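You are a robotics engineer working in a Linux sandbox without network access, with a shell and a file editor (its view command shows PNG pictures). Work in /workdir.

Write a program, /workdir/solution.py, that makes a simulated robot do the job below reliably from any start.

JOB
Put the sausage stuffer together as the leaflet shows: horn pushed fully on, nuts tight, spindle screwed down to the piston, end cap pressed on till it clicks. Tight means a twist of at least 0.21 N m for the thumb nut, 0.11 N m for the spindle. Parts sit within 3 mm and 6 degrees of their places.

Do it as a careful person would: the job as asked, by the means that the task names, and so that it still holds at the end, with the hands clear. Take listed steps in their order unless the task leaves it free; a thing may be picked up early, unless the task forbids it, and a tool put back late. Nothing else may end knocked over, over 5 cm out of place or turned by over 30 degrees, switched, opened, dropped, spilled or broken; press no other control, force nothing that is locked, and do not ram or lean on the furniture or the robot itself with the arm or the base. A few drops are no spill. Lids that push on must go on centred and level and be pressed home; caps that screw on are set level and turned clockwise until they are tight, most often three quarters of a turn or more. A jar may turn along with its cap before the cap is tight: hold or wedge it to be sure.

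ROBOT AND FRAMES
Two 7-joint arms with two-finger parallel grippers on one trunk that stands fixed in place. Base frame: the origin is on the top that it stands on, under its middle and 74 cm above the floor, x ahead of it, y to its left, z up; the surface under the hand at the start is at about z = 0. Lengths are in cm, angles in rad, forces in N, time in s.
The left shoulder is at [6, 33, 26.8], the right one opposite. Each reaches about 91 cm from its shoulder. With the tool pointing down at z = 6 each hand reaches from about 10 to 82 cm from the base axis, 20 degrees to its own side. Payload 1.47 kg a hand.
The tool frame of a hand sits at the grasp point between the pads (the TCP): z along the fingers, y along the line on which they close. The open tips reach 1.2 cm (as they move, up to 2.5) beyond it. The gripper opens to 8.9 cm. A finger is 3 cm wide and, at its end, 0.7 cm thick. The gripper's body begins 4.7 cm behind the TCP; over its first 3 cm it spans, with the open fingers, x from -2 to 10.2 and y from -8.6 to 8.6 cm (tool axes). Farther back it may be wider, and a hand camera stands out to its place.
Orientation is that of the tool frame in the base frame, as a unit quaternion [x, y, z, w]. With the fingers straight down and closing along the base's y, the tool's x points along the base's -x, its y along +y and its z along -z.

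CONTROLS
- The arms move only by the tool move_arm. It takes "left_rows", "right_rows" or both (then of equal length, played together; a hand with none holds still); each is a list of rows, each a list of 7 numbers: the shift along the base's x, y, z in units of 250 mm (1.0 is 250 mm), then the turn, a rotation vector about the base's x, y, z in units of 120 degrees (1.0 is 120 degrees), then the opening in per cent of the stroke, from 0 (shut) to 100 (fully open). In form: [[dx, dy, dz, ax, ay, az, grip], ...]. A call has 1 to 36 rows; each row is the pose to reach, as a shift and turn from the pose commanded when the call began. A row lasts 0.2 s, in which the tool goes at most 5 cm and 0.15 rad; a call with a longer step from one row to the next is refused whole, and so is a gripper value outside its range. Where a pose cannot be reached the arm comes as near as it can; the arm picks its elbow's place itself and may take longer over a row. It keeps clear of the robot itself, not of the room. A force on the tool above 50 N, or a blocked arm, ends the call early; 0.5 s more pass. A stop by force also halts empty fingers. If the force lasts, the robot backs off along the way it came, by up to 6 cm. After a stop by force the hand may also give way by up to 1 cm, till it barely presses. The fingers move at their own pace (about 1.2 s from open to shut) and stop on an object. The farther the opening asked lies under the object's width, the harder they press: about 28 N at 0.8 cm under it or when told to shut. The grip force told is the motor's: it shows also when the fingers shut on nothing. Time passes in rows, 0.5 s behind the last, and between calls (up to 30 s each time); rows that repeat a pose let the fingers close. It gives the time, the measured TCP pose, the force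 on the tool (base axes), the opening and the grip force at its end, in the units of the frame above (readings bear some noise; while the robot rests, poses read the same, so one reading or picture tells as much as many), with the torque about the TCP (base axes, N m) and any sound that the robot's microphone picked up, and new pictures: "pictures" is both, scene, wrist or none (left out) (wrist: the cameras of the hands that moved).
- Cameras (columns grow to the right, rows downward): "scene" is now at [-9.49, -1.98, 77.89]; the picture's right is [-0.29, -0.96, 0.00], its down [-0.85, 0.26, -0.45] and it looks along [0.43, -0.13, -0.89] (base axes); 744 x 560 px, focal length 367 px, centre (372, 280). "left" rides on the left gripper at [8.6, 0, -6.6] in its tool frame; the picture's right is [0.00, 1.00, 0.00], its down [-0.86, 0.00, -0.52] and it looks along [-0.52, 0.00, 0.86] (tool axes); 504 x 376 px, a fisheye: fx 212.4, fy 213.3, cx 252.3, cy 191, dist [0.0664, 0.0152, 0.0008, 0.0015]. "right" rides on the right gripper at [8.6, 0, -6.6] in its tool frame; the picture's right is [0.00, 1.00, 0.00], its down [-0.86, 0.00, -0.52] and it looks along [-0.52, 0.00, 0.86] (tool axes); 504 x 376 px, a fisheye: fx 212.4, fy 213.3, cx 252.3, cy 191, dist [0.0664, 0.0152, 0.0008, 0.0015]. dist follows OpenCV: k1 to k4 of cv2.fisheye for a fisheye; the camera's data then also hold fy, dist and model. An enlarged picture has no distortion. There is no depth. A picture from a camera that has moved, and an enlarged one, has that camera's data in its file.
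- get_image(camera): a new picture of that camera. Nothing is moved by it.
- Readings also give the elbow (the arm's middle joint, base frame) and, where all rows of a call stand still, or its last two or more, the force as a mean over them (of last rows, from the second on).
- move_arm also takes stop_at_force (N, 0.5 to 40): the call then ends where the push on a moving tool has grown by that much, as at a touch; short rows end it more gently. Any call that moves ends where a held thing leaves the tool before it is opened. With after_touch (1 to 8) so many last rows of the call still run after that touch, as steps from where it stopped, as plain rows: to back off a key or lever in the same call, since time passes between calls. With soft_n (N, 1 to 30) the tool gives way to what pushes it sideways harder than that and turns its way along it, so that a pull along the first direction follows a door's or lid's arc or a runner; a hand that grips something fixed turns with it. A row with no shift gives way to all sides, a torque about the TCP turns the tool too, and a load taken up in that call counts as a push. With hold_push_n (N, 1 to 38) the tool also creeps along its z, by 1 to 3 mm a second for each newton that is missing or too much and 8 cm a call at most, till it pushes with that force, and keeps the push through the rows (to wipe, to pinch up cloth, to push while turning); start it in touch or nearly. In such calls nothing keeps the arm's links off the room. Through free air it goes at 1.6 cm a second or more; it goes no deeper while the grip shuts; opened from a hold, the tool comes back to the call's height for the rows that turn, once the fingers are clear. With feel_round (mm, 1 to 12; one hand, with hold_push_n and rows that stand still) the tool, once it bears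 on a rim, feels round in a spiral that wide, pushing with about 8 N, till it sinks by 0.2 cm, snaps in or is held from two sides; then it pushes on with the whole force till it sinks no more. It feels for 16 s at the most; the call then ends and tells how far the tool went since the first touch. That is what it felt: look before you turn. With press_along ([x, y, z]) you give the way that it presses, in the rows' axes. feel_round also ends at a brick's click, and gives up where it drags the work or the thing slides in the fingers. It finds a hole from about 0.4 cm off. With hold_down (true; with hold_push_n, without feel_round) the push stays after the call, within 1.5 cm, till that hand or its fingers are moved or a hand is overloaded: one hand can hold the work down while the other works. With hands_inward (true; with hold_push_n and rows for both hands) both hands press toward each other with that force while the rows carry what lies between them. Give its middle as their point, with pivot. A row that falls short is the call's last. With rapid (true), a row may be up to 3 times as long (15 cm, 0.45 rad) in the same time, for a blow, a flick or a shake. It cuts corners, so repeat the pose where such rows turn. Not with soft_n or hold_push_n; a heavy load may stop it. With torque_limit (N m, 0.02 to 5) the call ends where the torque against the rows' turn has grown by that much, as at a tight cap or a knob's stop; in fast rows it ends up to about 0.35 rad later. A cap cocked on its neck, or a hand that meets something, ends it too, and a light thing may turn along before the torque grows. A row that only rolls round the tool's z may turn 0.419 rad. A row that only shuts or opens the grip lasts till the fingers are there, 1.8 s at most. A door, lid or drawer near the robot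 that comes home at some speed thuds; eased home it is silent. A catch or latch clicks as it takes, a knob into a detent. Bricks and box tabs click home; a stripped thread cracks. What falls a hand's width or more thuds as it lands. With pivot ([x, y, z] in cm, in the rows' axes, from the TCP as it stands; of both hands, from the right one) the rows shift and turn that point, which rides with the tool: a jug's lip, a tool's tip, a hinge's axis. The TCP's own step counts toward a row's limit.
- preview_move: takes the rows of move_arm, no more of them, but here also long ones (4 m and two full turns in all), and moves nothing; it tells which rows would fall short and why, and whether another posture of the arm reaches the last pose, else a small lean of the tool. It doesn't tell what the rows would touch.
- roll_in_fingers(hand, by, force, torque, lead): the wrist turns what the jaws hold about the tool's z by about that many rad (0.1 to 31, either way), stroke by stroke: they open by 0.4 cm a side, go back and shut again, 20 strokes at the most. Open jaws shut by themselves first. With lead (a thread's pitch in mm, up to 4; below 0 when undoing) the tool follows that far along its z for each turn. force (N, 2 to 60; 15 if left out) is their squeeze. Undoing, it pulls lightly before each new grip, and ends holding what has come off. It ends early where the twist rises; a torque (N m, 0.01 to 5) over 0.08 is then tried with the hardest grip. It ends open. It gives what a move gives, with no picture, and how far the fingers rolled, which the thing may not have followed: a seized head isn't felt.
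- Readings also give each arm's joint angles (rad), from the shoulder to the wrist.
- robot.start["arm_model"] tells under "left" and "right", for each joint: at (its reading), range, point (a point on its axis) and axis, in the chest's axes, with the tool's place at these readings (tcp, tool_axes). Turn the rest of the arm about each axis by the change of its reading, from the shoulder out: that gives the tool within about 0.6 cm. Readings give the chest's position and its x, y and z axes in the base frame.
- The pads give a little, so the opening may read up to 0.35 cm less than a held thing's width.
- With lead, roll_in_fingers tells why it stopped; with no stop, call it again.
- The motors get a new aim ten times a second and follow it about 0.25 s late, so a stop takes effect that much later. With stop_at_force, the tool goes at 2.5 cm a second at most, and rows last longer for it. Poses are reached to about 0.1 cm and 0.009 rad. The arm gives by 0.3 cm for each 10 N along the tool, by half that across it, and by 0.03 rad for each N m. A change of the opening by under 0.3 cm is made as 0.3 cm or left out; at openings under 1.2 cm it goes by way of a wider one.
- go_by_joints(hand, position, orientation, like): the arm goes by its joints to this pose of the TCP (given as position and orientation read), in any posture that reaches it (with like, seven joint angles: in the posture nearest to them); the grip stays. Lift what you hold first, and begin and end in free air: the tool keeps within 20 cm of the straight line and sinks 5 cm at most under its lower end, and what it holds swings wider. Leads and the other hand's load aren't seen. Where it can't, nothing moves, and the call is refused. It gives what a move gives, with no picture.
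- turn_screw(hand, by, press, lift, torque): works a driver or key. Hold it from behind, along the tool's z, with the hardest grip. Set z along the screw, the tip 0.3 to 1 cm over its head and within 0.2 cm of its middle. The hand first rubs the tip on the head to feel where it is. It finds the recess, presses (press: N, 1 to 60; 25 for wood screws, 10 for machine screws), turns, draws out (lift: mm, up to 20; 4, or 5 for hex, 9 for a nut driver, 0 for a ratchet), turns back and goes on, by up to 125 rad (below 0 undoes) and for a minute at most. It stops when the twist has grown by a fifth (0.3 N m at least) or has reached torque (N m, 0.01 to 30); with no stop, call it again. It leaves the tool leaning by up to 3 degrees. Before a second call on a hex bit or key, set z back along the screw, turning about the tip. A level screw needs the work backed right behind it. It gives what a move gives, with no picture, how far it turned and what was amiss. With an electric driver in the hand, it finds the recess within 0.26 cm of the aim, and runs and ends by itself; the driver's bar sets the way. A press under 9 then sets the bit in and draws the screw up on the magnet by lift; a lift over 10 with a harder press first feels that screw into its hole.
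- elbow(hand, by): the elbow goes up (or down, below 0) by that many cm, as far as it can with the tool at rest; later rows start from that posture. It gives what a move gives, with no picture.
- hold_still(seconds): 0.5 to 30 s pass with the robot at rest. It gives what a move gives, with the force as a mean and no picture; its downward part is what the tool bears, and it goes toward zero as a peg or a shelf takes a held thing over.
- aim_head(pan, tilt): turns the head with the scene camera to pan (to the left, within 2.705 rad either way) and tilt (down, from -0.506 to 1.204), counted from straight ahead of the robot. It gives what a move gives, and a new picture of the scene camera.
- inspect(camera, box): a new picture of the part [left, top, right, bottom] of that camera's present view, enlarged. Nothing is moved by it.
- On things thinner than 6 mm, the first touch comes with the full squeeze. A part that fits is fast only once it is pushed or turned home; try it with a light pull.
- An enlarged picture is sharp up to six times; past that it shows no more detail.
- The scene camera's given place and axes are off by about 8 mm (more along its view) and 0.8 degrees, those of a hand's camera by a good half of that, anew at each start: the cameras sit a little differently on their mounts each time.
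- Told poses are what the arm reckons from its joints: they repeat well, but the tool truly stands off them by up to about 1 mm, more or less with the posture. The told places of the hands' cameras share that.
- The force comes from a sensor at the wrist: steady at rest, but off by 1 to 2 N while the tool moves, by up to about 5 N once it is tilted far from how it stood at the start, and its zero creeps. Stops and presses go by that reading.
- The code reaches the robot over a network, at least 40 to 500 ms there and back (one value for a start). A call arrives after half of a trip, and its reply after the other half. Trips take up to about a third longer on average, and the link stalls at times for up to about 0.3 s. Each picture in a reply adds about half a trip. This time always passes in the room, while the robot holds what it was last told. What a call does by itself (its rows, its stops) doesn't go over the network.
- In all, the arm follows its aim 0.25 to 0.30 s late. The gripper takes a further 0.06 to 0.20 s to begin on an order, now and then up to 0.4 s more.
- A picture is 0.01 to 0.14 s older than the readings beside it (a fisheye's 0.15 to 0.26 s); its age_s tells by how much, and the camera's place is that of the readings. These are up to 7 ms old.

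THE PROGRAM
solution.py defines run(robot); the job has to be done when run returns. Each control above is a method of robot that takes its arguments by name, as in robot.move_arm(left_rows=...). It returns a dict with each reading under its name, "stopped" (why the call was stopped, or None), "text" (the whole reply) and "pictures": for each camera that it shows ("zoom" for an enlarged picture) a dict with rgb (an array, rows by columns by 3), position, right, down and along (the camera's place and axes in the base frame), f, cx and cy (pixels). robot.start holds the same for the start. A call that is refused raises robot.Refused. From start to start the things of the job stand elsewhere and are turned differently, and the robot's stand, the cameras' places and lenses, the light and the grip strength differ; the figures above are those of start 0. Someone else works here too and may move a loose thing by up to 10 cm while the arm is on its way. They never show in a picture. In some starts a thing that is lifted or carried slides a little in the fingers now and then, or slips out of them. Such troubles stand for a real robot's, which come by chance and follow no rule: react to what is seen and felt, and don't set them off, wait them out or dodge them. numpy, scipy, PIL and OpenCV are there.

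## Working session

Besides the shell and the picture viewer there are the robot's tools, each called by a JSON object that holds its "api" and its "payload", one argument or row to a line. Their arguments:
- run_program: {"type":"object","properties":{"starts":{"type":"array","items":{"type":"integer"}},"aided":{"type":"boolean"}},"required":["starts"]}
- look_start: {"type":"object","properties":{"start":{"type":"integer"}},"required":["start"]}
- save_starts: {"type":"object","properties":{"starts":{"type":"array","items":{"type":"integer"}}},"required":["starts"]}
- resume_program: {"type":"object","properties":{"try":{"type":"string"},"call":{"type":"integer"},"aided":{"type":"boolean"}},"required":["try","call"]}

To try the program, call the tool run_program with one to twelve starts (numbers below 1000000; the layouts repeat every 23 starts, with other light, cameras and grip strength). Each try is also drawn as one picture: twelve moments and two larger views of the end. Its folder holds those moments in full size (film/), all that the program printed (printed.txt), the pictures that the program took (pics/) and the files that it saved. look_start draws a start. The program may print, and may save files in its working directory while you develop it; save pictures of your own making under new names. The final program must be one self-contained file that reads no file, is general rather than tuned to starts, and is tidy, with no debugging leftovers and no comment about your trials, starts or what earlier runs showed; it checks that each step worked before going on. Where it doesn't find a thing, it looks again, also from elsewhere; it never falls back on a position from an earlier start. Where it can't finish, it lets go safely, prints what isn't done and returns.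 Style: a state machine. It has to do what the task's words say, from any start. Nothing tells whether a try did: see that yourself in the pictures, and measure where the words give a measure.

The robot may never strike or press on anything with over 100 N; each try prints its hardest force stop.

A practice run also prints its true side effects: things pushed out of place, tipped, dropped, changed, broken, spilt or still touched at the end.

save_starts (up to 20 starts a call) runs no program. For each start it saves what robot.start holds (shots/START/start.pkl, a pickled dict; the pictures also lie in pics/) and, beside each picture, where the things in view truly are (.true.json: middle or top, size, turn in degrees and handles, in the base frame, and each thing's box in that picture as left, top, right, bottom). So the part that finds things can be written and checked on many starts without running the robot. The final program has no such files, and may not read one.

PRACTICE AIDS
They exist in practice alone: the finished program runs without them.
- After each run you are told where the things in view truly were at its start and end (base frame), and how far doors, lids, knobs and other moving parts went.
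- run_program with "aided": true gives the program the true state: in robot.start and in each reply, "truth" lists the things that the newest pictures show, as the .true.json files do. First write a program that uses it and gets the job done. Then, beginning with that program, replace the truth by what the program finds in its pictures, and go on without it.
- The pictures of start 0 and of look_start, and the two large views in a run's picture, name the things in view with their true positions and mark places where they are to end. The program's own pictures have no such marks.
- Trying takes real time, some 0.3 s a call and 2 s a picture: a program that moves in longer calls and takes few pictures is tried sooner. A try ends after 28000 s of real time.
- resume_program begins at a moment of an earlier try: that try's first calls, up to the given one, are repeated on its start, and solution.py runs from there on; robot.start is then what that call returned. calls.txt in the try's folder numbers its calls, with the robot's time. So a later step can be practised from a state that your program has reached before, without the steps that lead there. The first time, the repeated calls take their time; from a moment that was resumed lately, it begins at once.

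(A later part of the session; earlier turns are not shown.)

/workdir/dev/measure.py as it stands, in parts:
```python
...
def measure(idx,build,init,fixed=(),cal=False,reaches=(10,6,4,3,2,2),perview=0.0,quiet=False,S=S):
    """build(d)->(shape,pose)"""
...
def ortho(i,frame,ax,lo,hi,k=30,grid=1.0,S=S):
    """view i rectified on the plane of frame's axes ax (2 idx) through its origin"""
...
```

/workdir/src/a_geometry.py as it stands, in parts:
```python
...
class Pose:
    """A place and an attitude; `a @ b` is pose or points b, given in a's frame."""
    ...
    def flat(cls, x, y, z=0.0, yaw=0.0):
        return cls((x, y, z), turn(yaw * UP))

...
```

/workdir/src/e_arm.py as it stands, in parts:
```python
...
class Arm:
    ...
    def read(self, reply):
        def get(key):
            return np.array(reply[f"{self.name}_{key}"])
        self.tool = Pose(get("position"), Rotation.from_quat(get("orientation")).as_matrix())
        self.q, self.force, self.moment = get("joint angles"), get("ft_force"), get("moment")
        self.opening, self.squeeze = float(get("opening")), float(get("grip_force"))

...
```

View /workdir/pics/leaf.png

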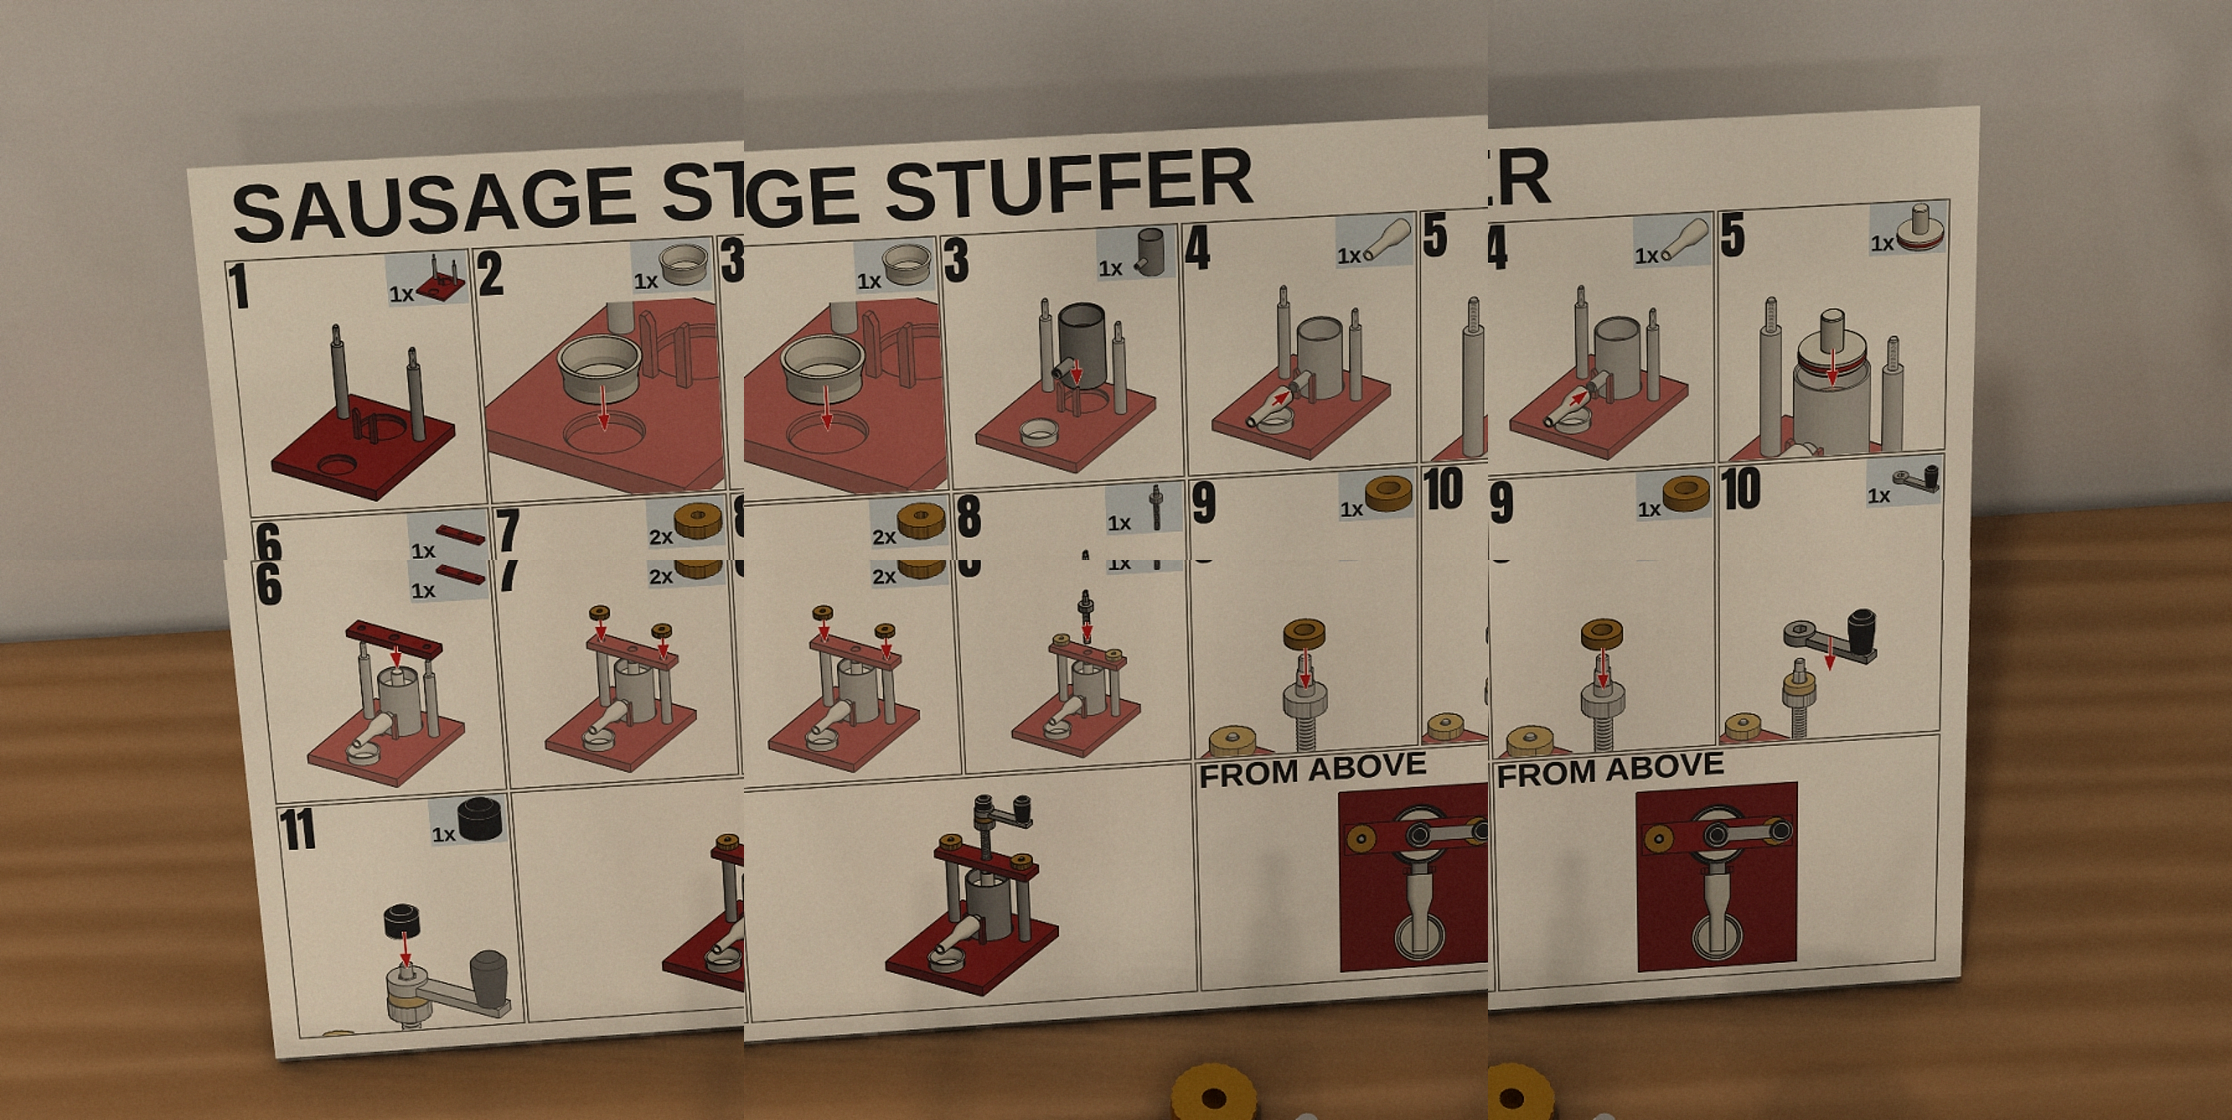

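View /workdir/pics/layouts.png

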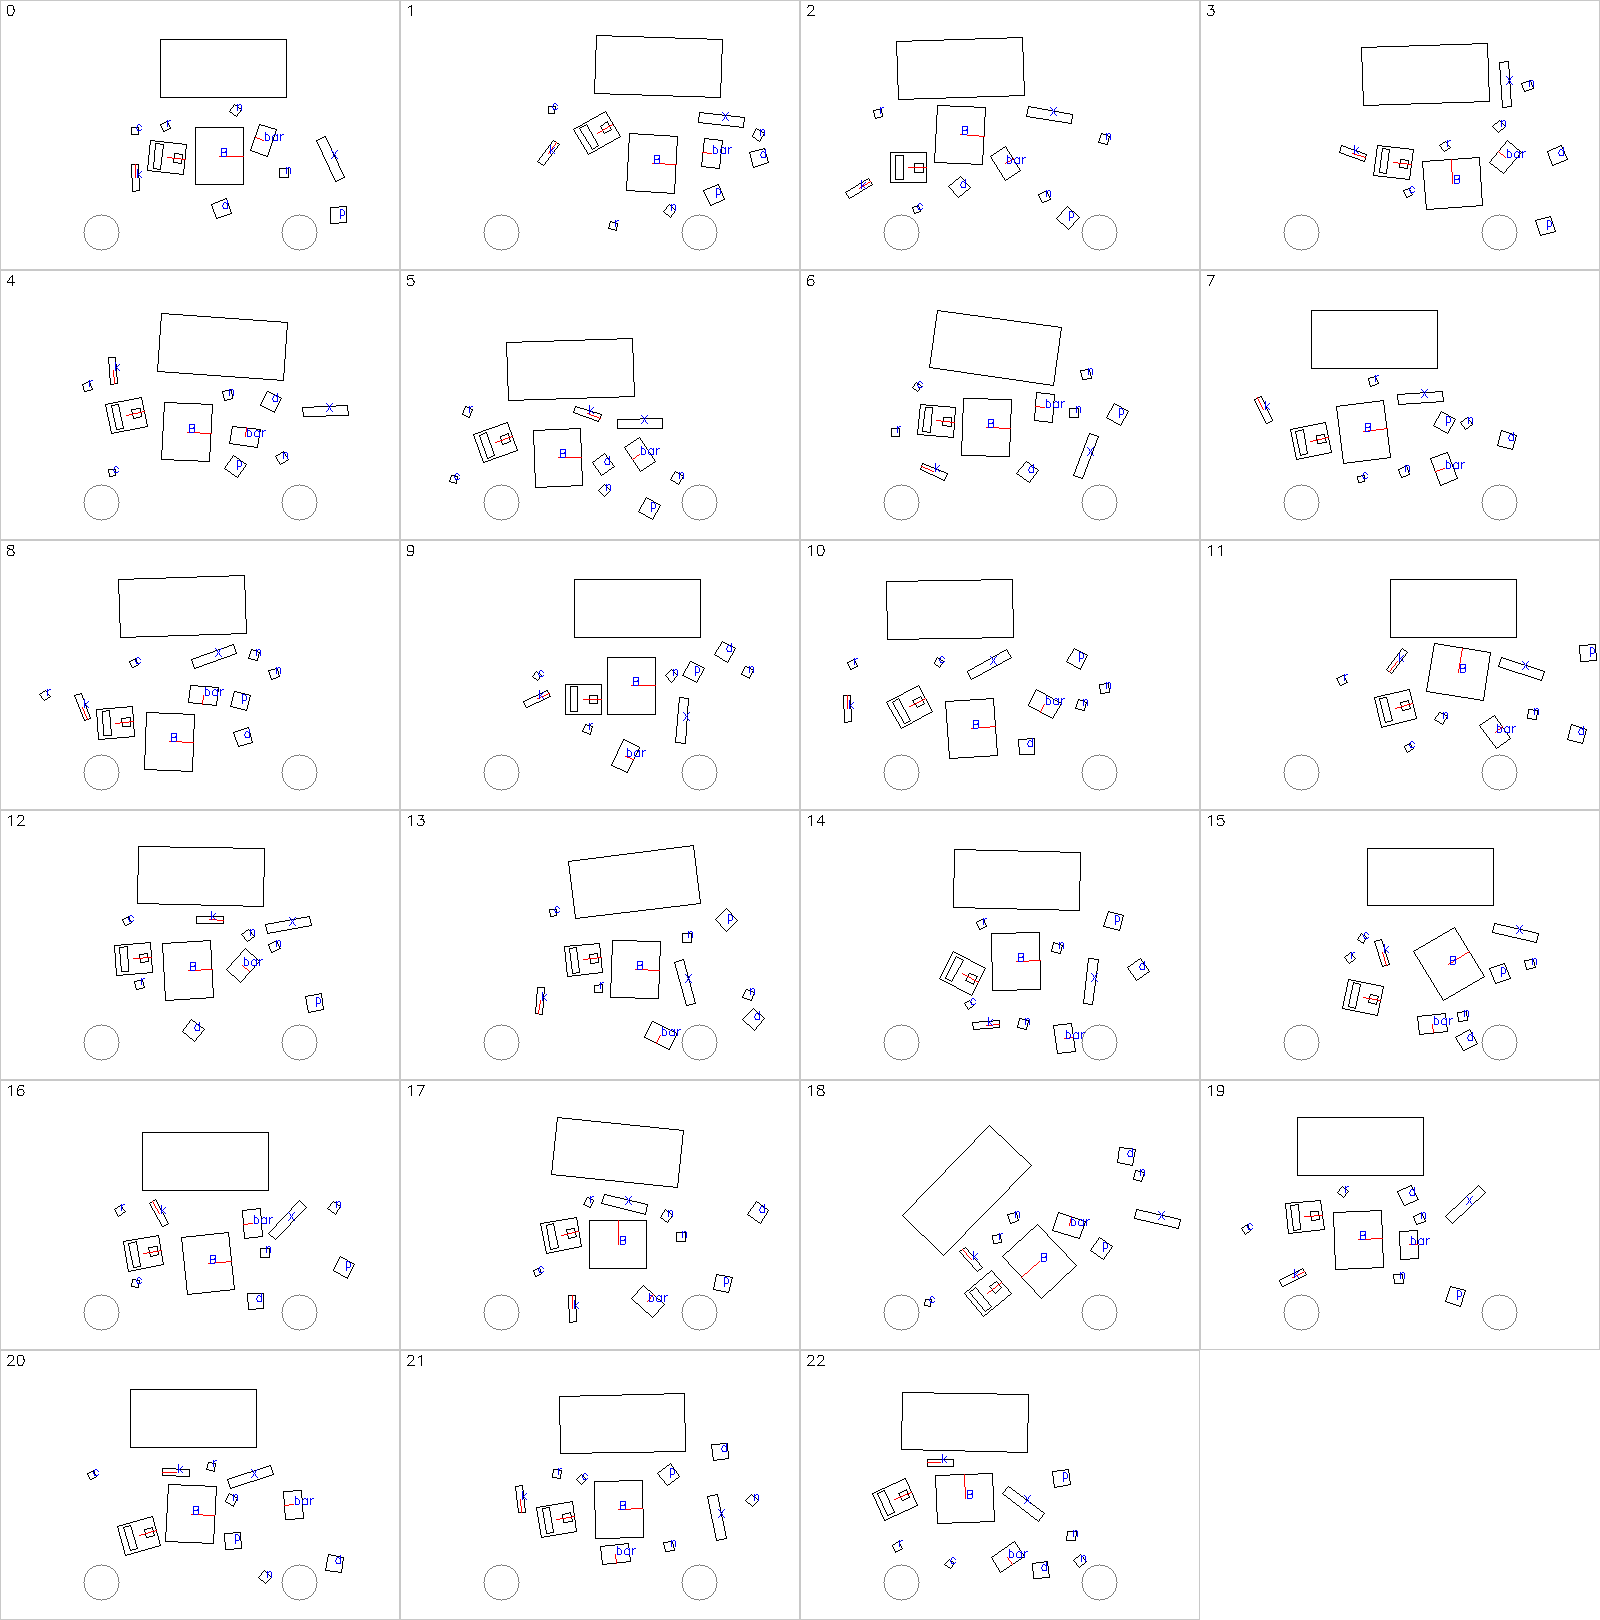

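View /workdir/pics/s.png

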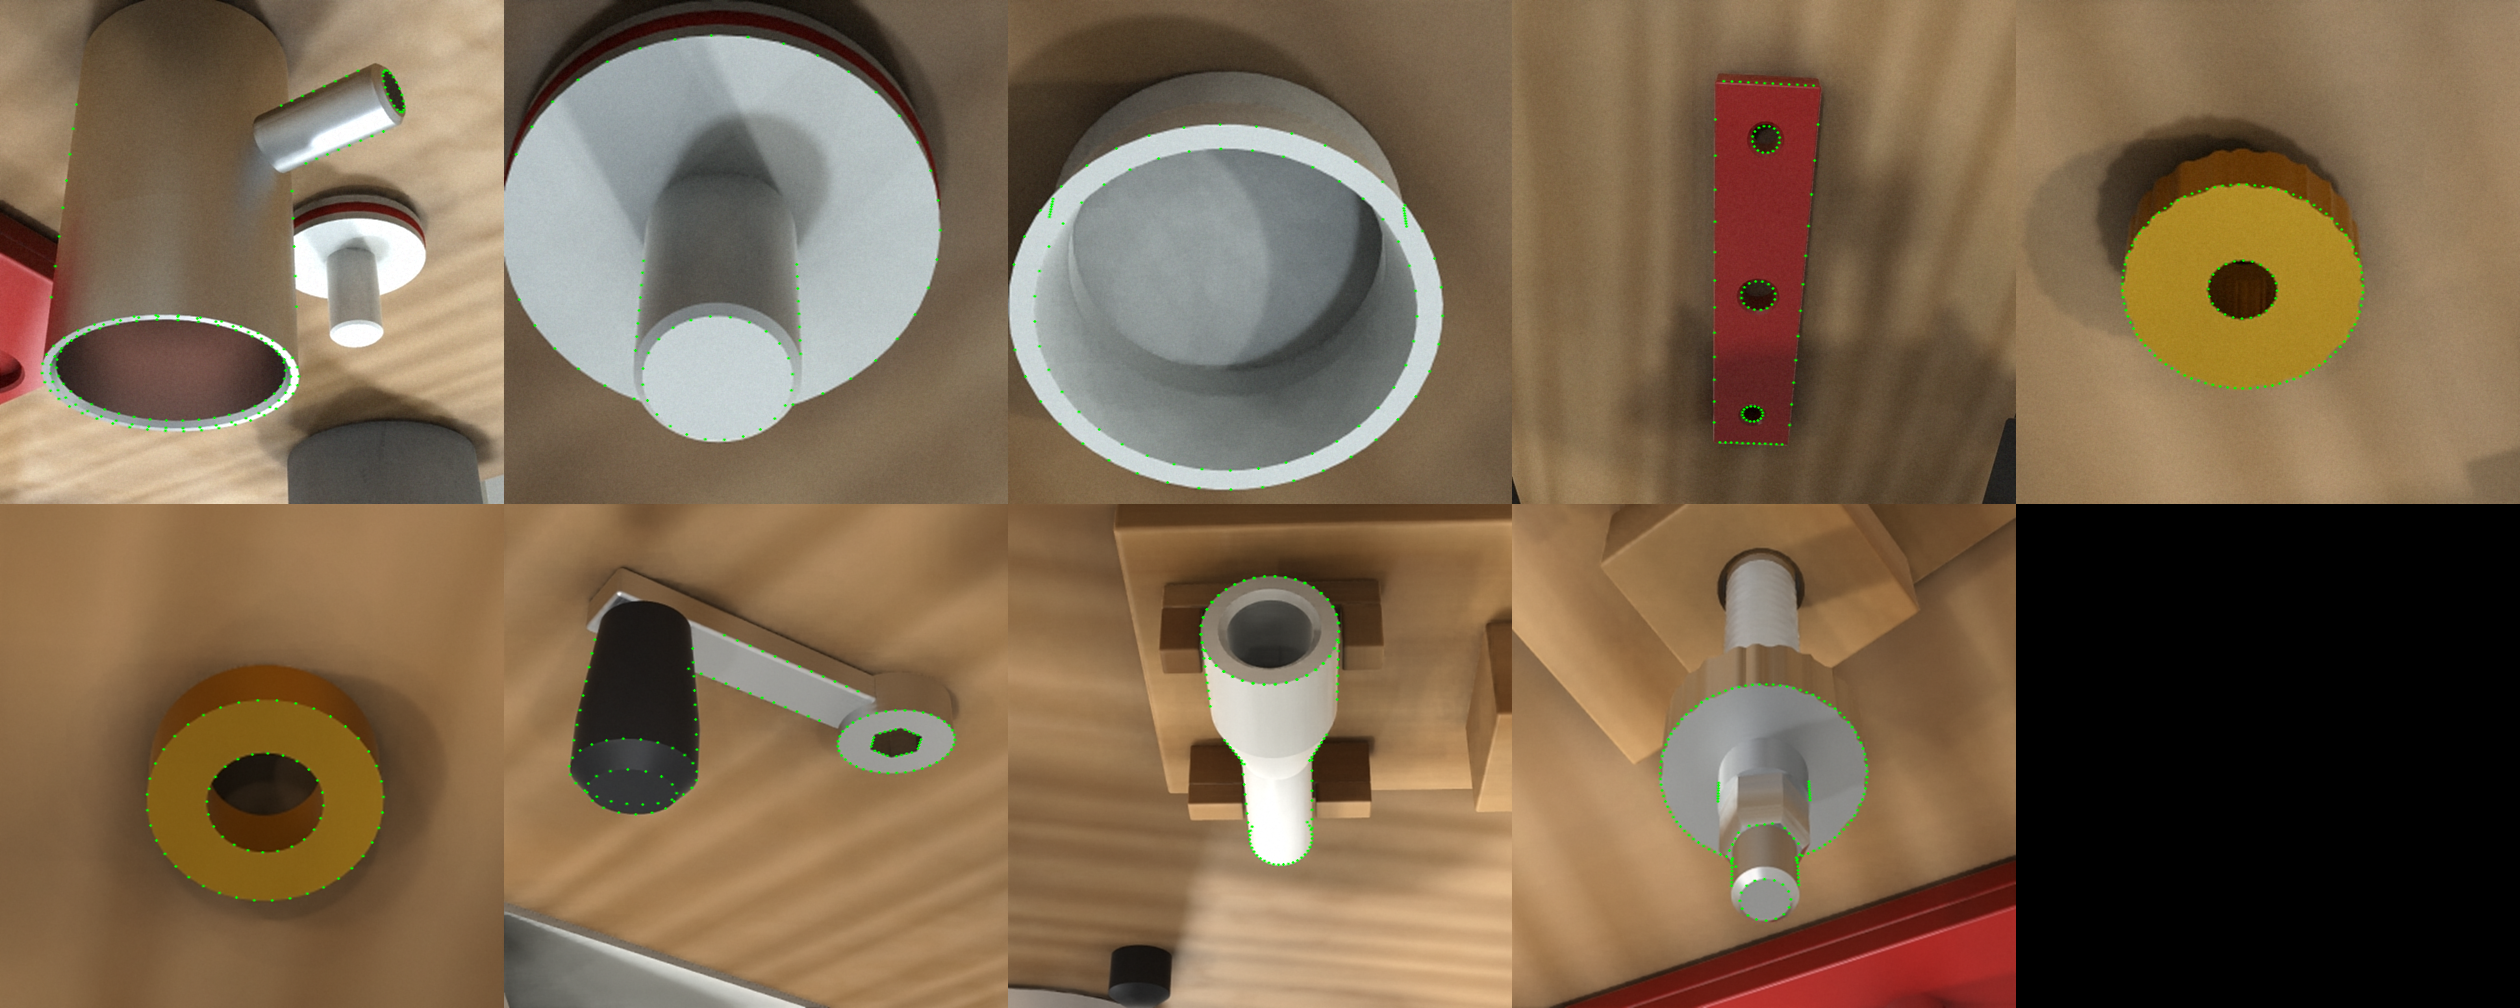

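```bash
cd /workdir; cat dev/m1.py dev/m2.py dev/pk.py; python - <<'E'
import pickle
S=pickle.load(open('runs/008_start4/shots.pkl','rb'))
print([(i,s['tag'],s['hand'][0]) for i,s in enumerate(S)])
print(pickle.load(open('dev/mount4.pkl','rb')))
E
python dev/pk.py runs/008_start4/shots.pkl 4 1.0 0 5 8 11 39 42 43 52
```

```text
exec(open('/workdir/dev/measure.py').read())
idx=list(range(7))+list(range(32,39))
def rect(w,h): return [(-w,-h),(w,-h),(w,h),(-w,h)]
def base(d):
    e=[polygon(rect(d['w'],d['h']),d['top'],20),circle(d['rb'],d['top'],0,d['yb']),circle(d['rd'],d['top'],0,d['yd'])]
    so=[box((-8,8),(-9.5,9.5),(0,d['top']-.02))]
    for s in(-1,1):
        x=s*d['px']
        so+=[drum(d['pr']-.02,0,d['sh']-.02,x,d['py']),drum(.38,0,15.3,x,d['py']),box((s*1.35-.35,s*1.35+.35),(.5,1.1),(0,6))]
        if d['more']: e+=[circle(d['pr'],d['sh'],x,d['py'],24),circle(d['tr'],d['tip'],x,d['py'],12),Flank(d['sr'],d['sh']+.3,d['sr'],15.2,Pose((x,d['py'],0)),6)]
    return Shape(e,so),Pose.flat(d['x'],d['y'],d['z'],d['a'])
I=dict(x=29.3,y=4.2,z=0,a=np.radians(-93),w=8,h=9.5,top=1.5,rb=3.2,yb=4.5,rd=2.5,yd=-6.4,px=5.8,py=4.5,pr=.8,sh=12.8,tr=.3,tip=15.8,sr=.4,more=0)
o=measure(idx,base,I,fixed=[k for k in I if k not in 'x y a top'.split()],cal=True,reaches=(20,14,8,4,3))
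I.update(o[0]); o=measure(idx,base,I,fixed='z more px py pr sh tr tip sr w'.split(),cal=True,reaches=(4,3,2,2),perview=.03)
I.update(o[0]); I['more']=1
o=measure(idx,base,I,fixed='z more w'.split(),cal=True,reaches=(8,6,4,3,2,2),perview=.03)
pickle.dump(MOUNT,open('dev/mount4.pkl','wb'))
draw(o,[0,3,5,8],sc=1)
exec(open('/workdir/dev/m1.py').read().split("I=dict")[0])
I=dict(x=29.26,y=4.18,z=0.1,a=-1.619,w=8,h=9.5,top=1.8,rb=3.22,yb=4.5,rd=2.52,yd=-6.3,px=5.8,py=4.5,pr=.8,sh=13.0,tr=.3,tip=15.8,sr=.4,more=1)
o=measure(idx,base,I,fixed='more tip px'.split(),cal=True,reaches=(3,3,2,2,1.5),perview=.03)
o=measure(idx,base,I,fixed='more tip top sh px py yb yd'.split(),cal=True,reaches=(3,3,2,2,1.5),perview=.03)
pickle.dump(MOUNT,open('dev/mount4.pkl','wb'))
def side(i,x,y,half,z0,z1,k):
    c=Picture(S[i],MOUNT[S[i]['hand']]).camera.p
    a=np.arctan2(c[1]-y,c[0]-x)+PI/2
    return ortho(i,Pose.flat(x,y,0.05,a),(0,2),(-half,z0),(half,z1),k)
def pad(ims):
    H=max(i.shape[0] for i in ims); return np.hstack([np.pad(i,((0,H-i.shape[0]),(0,4),(0,0))) for i in ims])
B=Pose.flat(29.26,4.18,0.05,-1.619)
sp=B@vec(5.8,4.5,0)
cv2.imwrite('pics/s.png',np.vstack([pad([side(47,35.6,21.1,2,6.5,13,70),side(48,35.6,21.1,2,6.5,13,70),side(10,sp[0],sp[1],1.5,12,16.5,100),side(21,17.9,-11.7,3,-1.5,5,70),side(25,39.4,-23.7,3,-1.5,4,70)])[:455,:1700],
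 pad([ortho(9,B@Pose((0,.85,0)),(0,2),(-3,0),(3,7),60),ortho(17,Pose.flat(27.7,-15,0.05,np.radians(-8))@Pose((0,-3,0)),(0,2),(-2,0),(2,7),60),ortho(51,Pose.flat(34.4,27.5,2.7,np.radians(-79)),(1,0),(-5,-3),(5,3),60),side(30,41.6,-9.2,2,-1,3,80),side(60,15.7,29.2,2,-1,3,80)])[:420,:1700]]))
import sys,pickle,cv2,numpy as np
# pk.py file cols scale idx...
S=pickle.load(open(sys.argv[1],'rb')); cols=int(sys.argv[2]); sc=float(sys.argv[3])
idx=[int(a) for a in sys.argv[4:]]
if not idx: print(' '.join(f"{i}:{s['tag']}" for i,s in enumerate(S))); sys.exit()
ims=[]
for i in idx:
    im=cv2.resize(S[i]['rgb'][:,:,::-1],None,fx=sc,fy=sc,interpolation=cv2.INTER_AREA if sc<1 else cv2.INTER_CUBIC).copy()
    cv2.putText(im,f"{i} {S[i]['tag']}",(3,14),0,0.5,(0,255,255),1); ims.append(im)
H=max(i.shape[0] for i in ims); W=max(i.shape[1] for i in ims)
O=np.zeros(((len(ims)+cols-1)//cols*H,cols*W,3),np.uint8)
for k,i in enumerate(ims): O[k//cols*H:k//cols*H+i.shape[0],k%cols*W:k%cols*W+i.shape[1]]=i
cv2.imwrite('/workdir/pics/s.png',O)
[(0, 'base', 'r'), (1, 'base', 'r'), (2, 'base', 'r'), (3, 'base', 'r'), (4, 'base', 'r'), (5, 'base', 'r'), (6, 'base', 'r'), (7, 'recess', 'r'), (8, 'recess', 'r'), (9, 'recess', 'r'), (10, 'stud', 'r'), (11, 'stud', 'r'), (12, 'stud', 'r'), (13, 'barrel', 'r'), (14, 'barrel', 'r'), (15, 'barrel', 'r'), (16, 'barrel', 'r'), (17, 'barrel', 'r'), (18, 'piston', 'r'), (19, 'piston', 'r'), (20, 'piston', 'r'), (21, 'piston', 'r'), (22, 'dish', 'r'), (23, 'dish', 'r'), (24, 'dish', 'r'), (25, 'dish', 'r'), (26, 'bar', 'r'), (27, 'bar', 'r'), (28, 'bar', 'r'), (29, 'nut', 'r'), (30, 'nut', 'r'), (31, 'nut', 'r'), (32, 'base', 'l'), (33, 'base', 'l'), (34, 'base', 'l'), (35, 'base', 'l'), (36, 'base', 'l'), (37, 'base', 'l'), (38, 'base', 'l'), (39, 'rest', 'l'),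 (40, 'rest', 'l'), (41, 'rest', 'l'), (42, 'rest', 'l'), (43, 'rest', 'l'), (44, 'spindle', 'l'), (45, 'spindle', 'l'), (46, 'spindle', 'l'), (47, 'spindle', 'l'), (48, 'spindle', 'l'), (49, 'horn', 'l'), (50, 'horn', 'l'), (51, 'horn', 'l'), (52, 'horn', 'l'), (53, 'crank', 'l'), (54, 'crank', 'l'), (55, 'crank', 'l'), (56, 'crank', 'l'), (57, 'ring', 'l'), (58, 'ring', 'l'), (59, 'ring', 'l'), (60, 'cap', 'r')]
{'left': array([-1.57639649e-01, -1.31389754e-02, -9.32137534e-01,  6.05032391e-03,
        3.81825523e-03,  2.21305354e-04]), 'right': array([ 0.25560901,  0.00649126,  0.09706605, -0.00035967,  0.00510962,
       -0.00377183])}
```

View /workdir/pics/s.png

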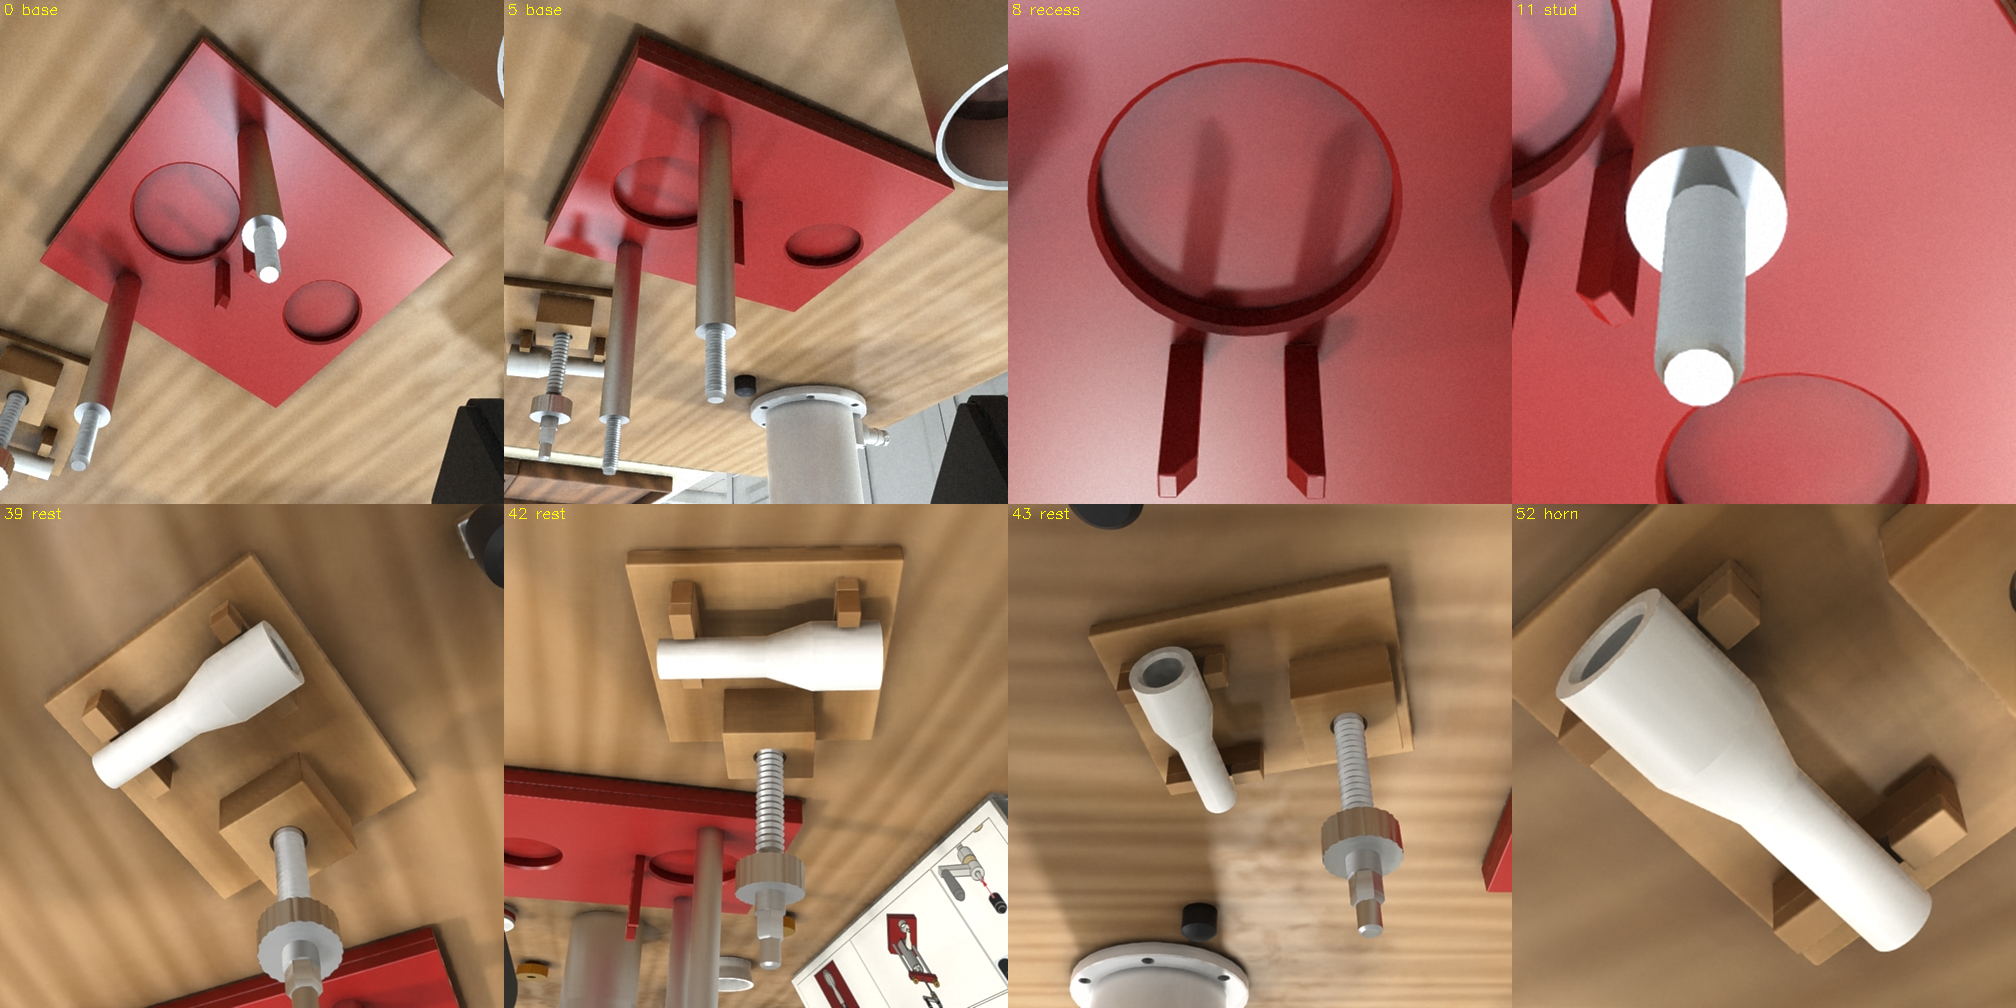

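```bash
cd /workdir; cat > dev/m4.py <<'E'
exec(open('/workdir/dev/measure.py').read())
def rect(x0,x1,y0,y1): return [(x0,y0),(x1,y0),(x1,y1),(x0,y1)]
H=Pose.flat(34.365,27.409,0.11,-1.373)
def pad(ims):
    Hh=max(i.shape[0] for i in ims); return np.hstack([np.pad(i,((0,Hh-i.shape[0]),(0,4),(0,0))) for i in ims])
rows=[]
for z in (2.2,2.6):
    rows.append(pad([ortho(i,H@Pose((0,0,z)),(0,1),(-3,-5),(3,5),55) for i in (49,50,51,52,42)]))
cv2.imwrite('pics/s.png',np.vstack(rows))
E
python dev/m4.py
```

```text
(no output)
```

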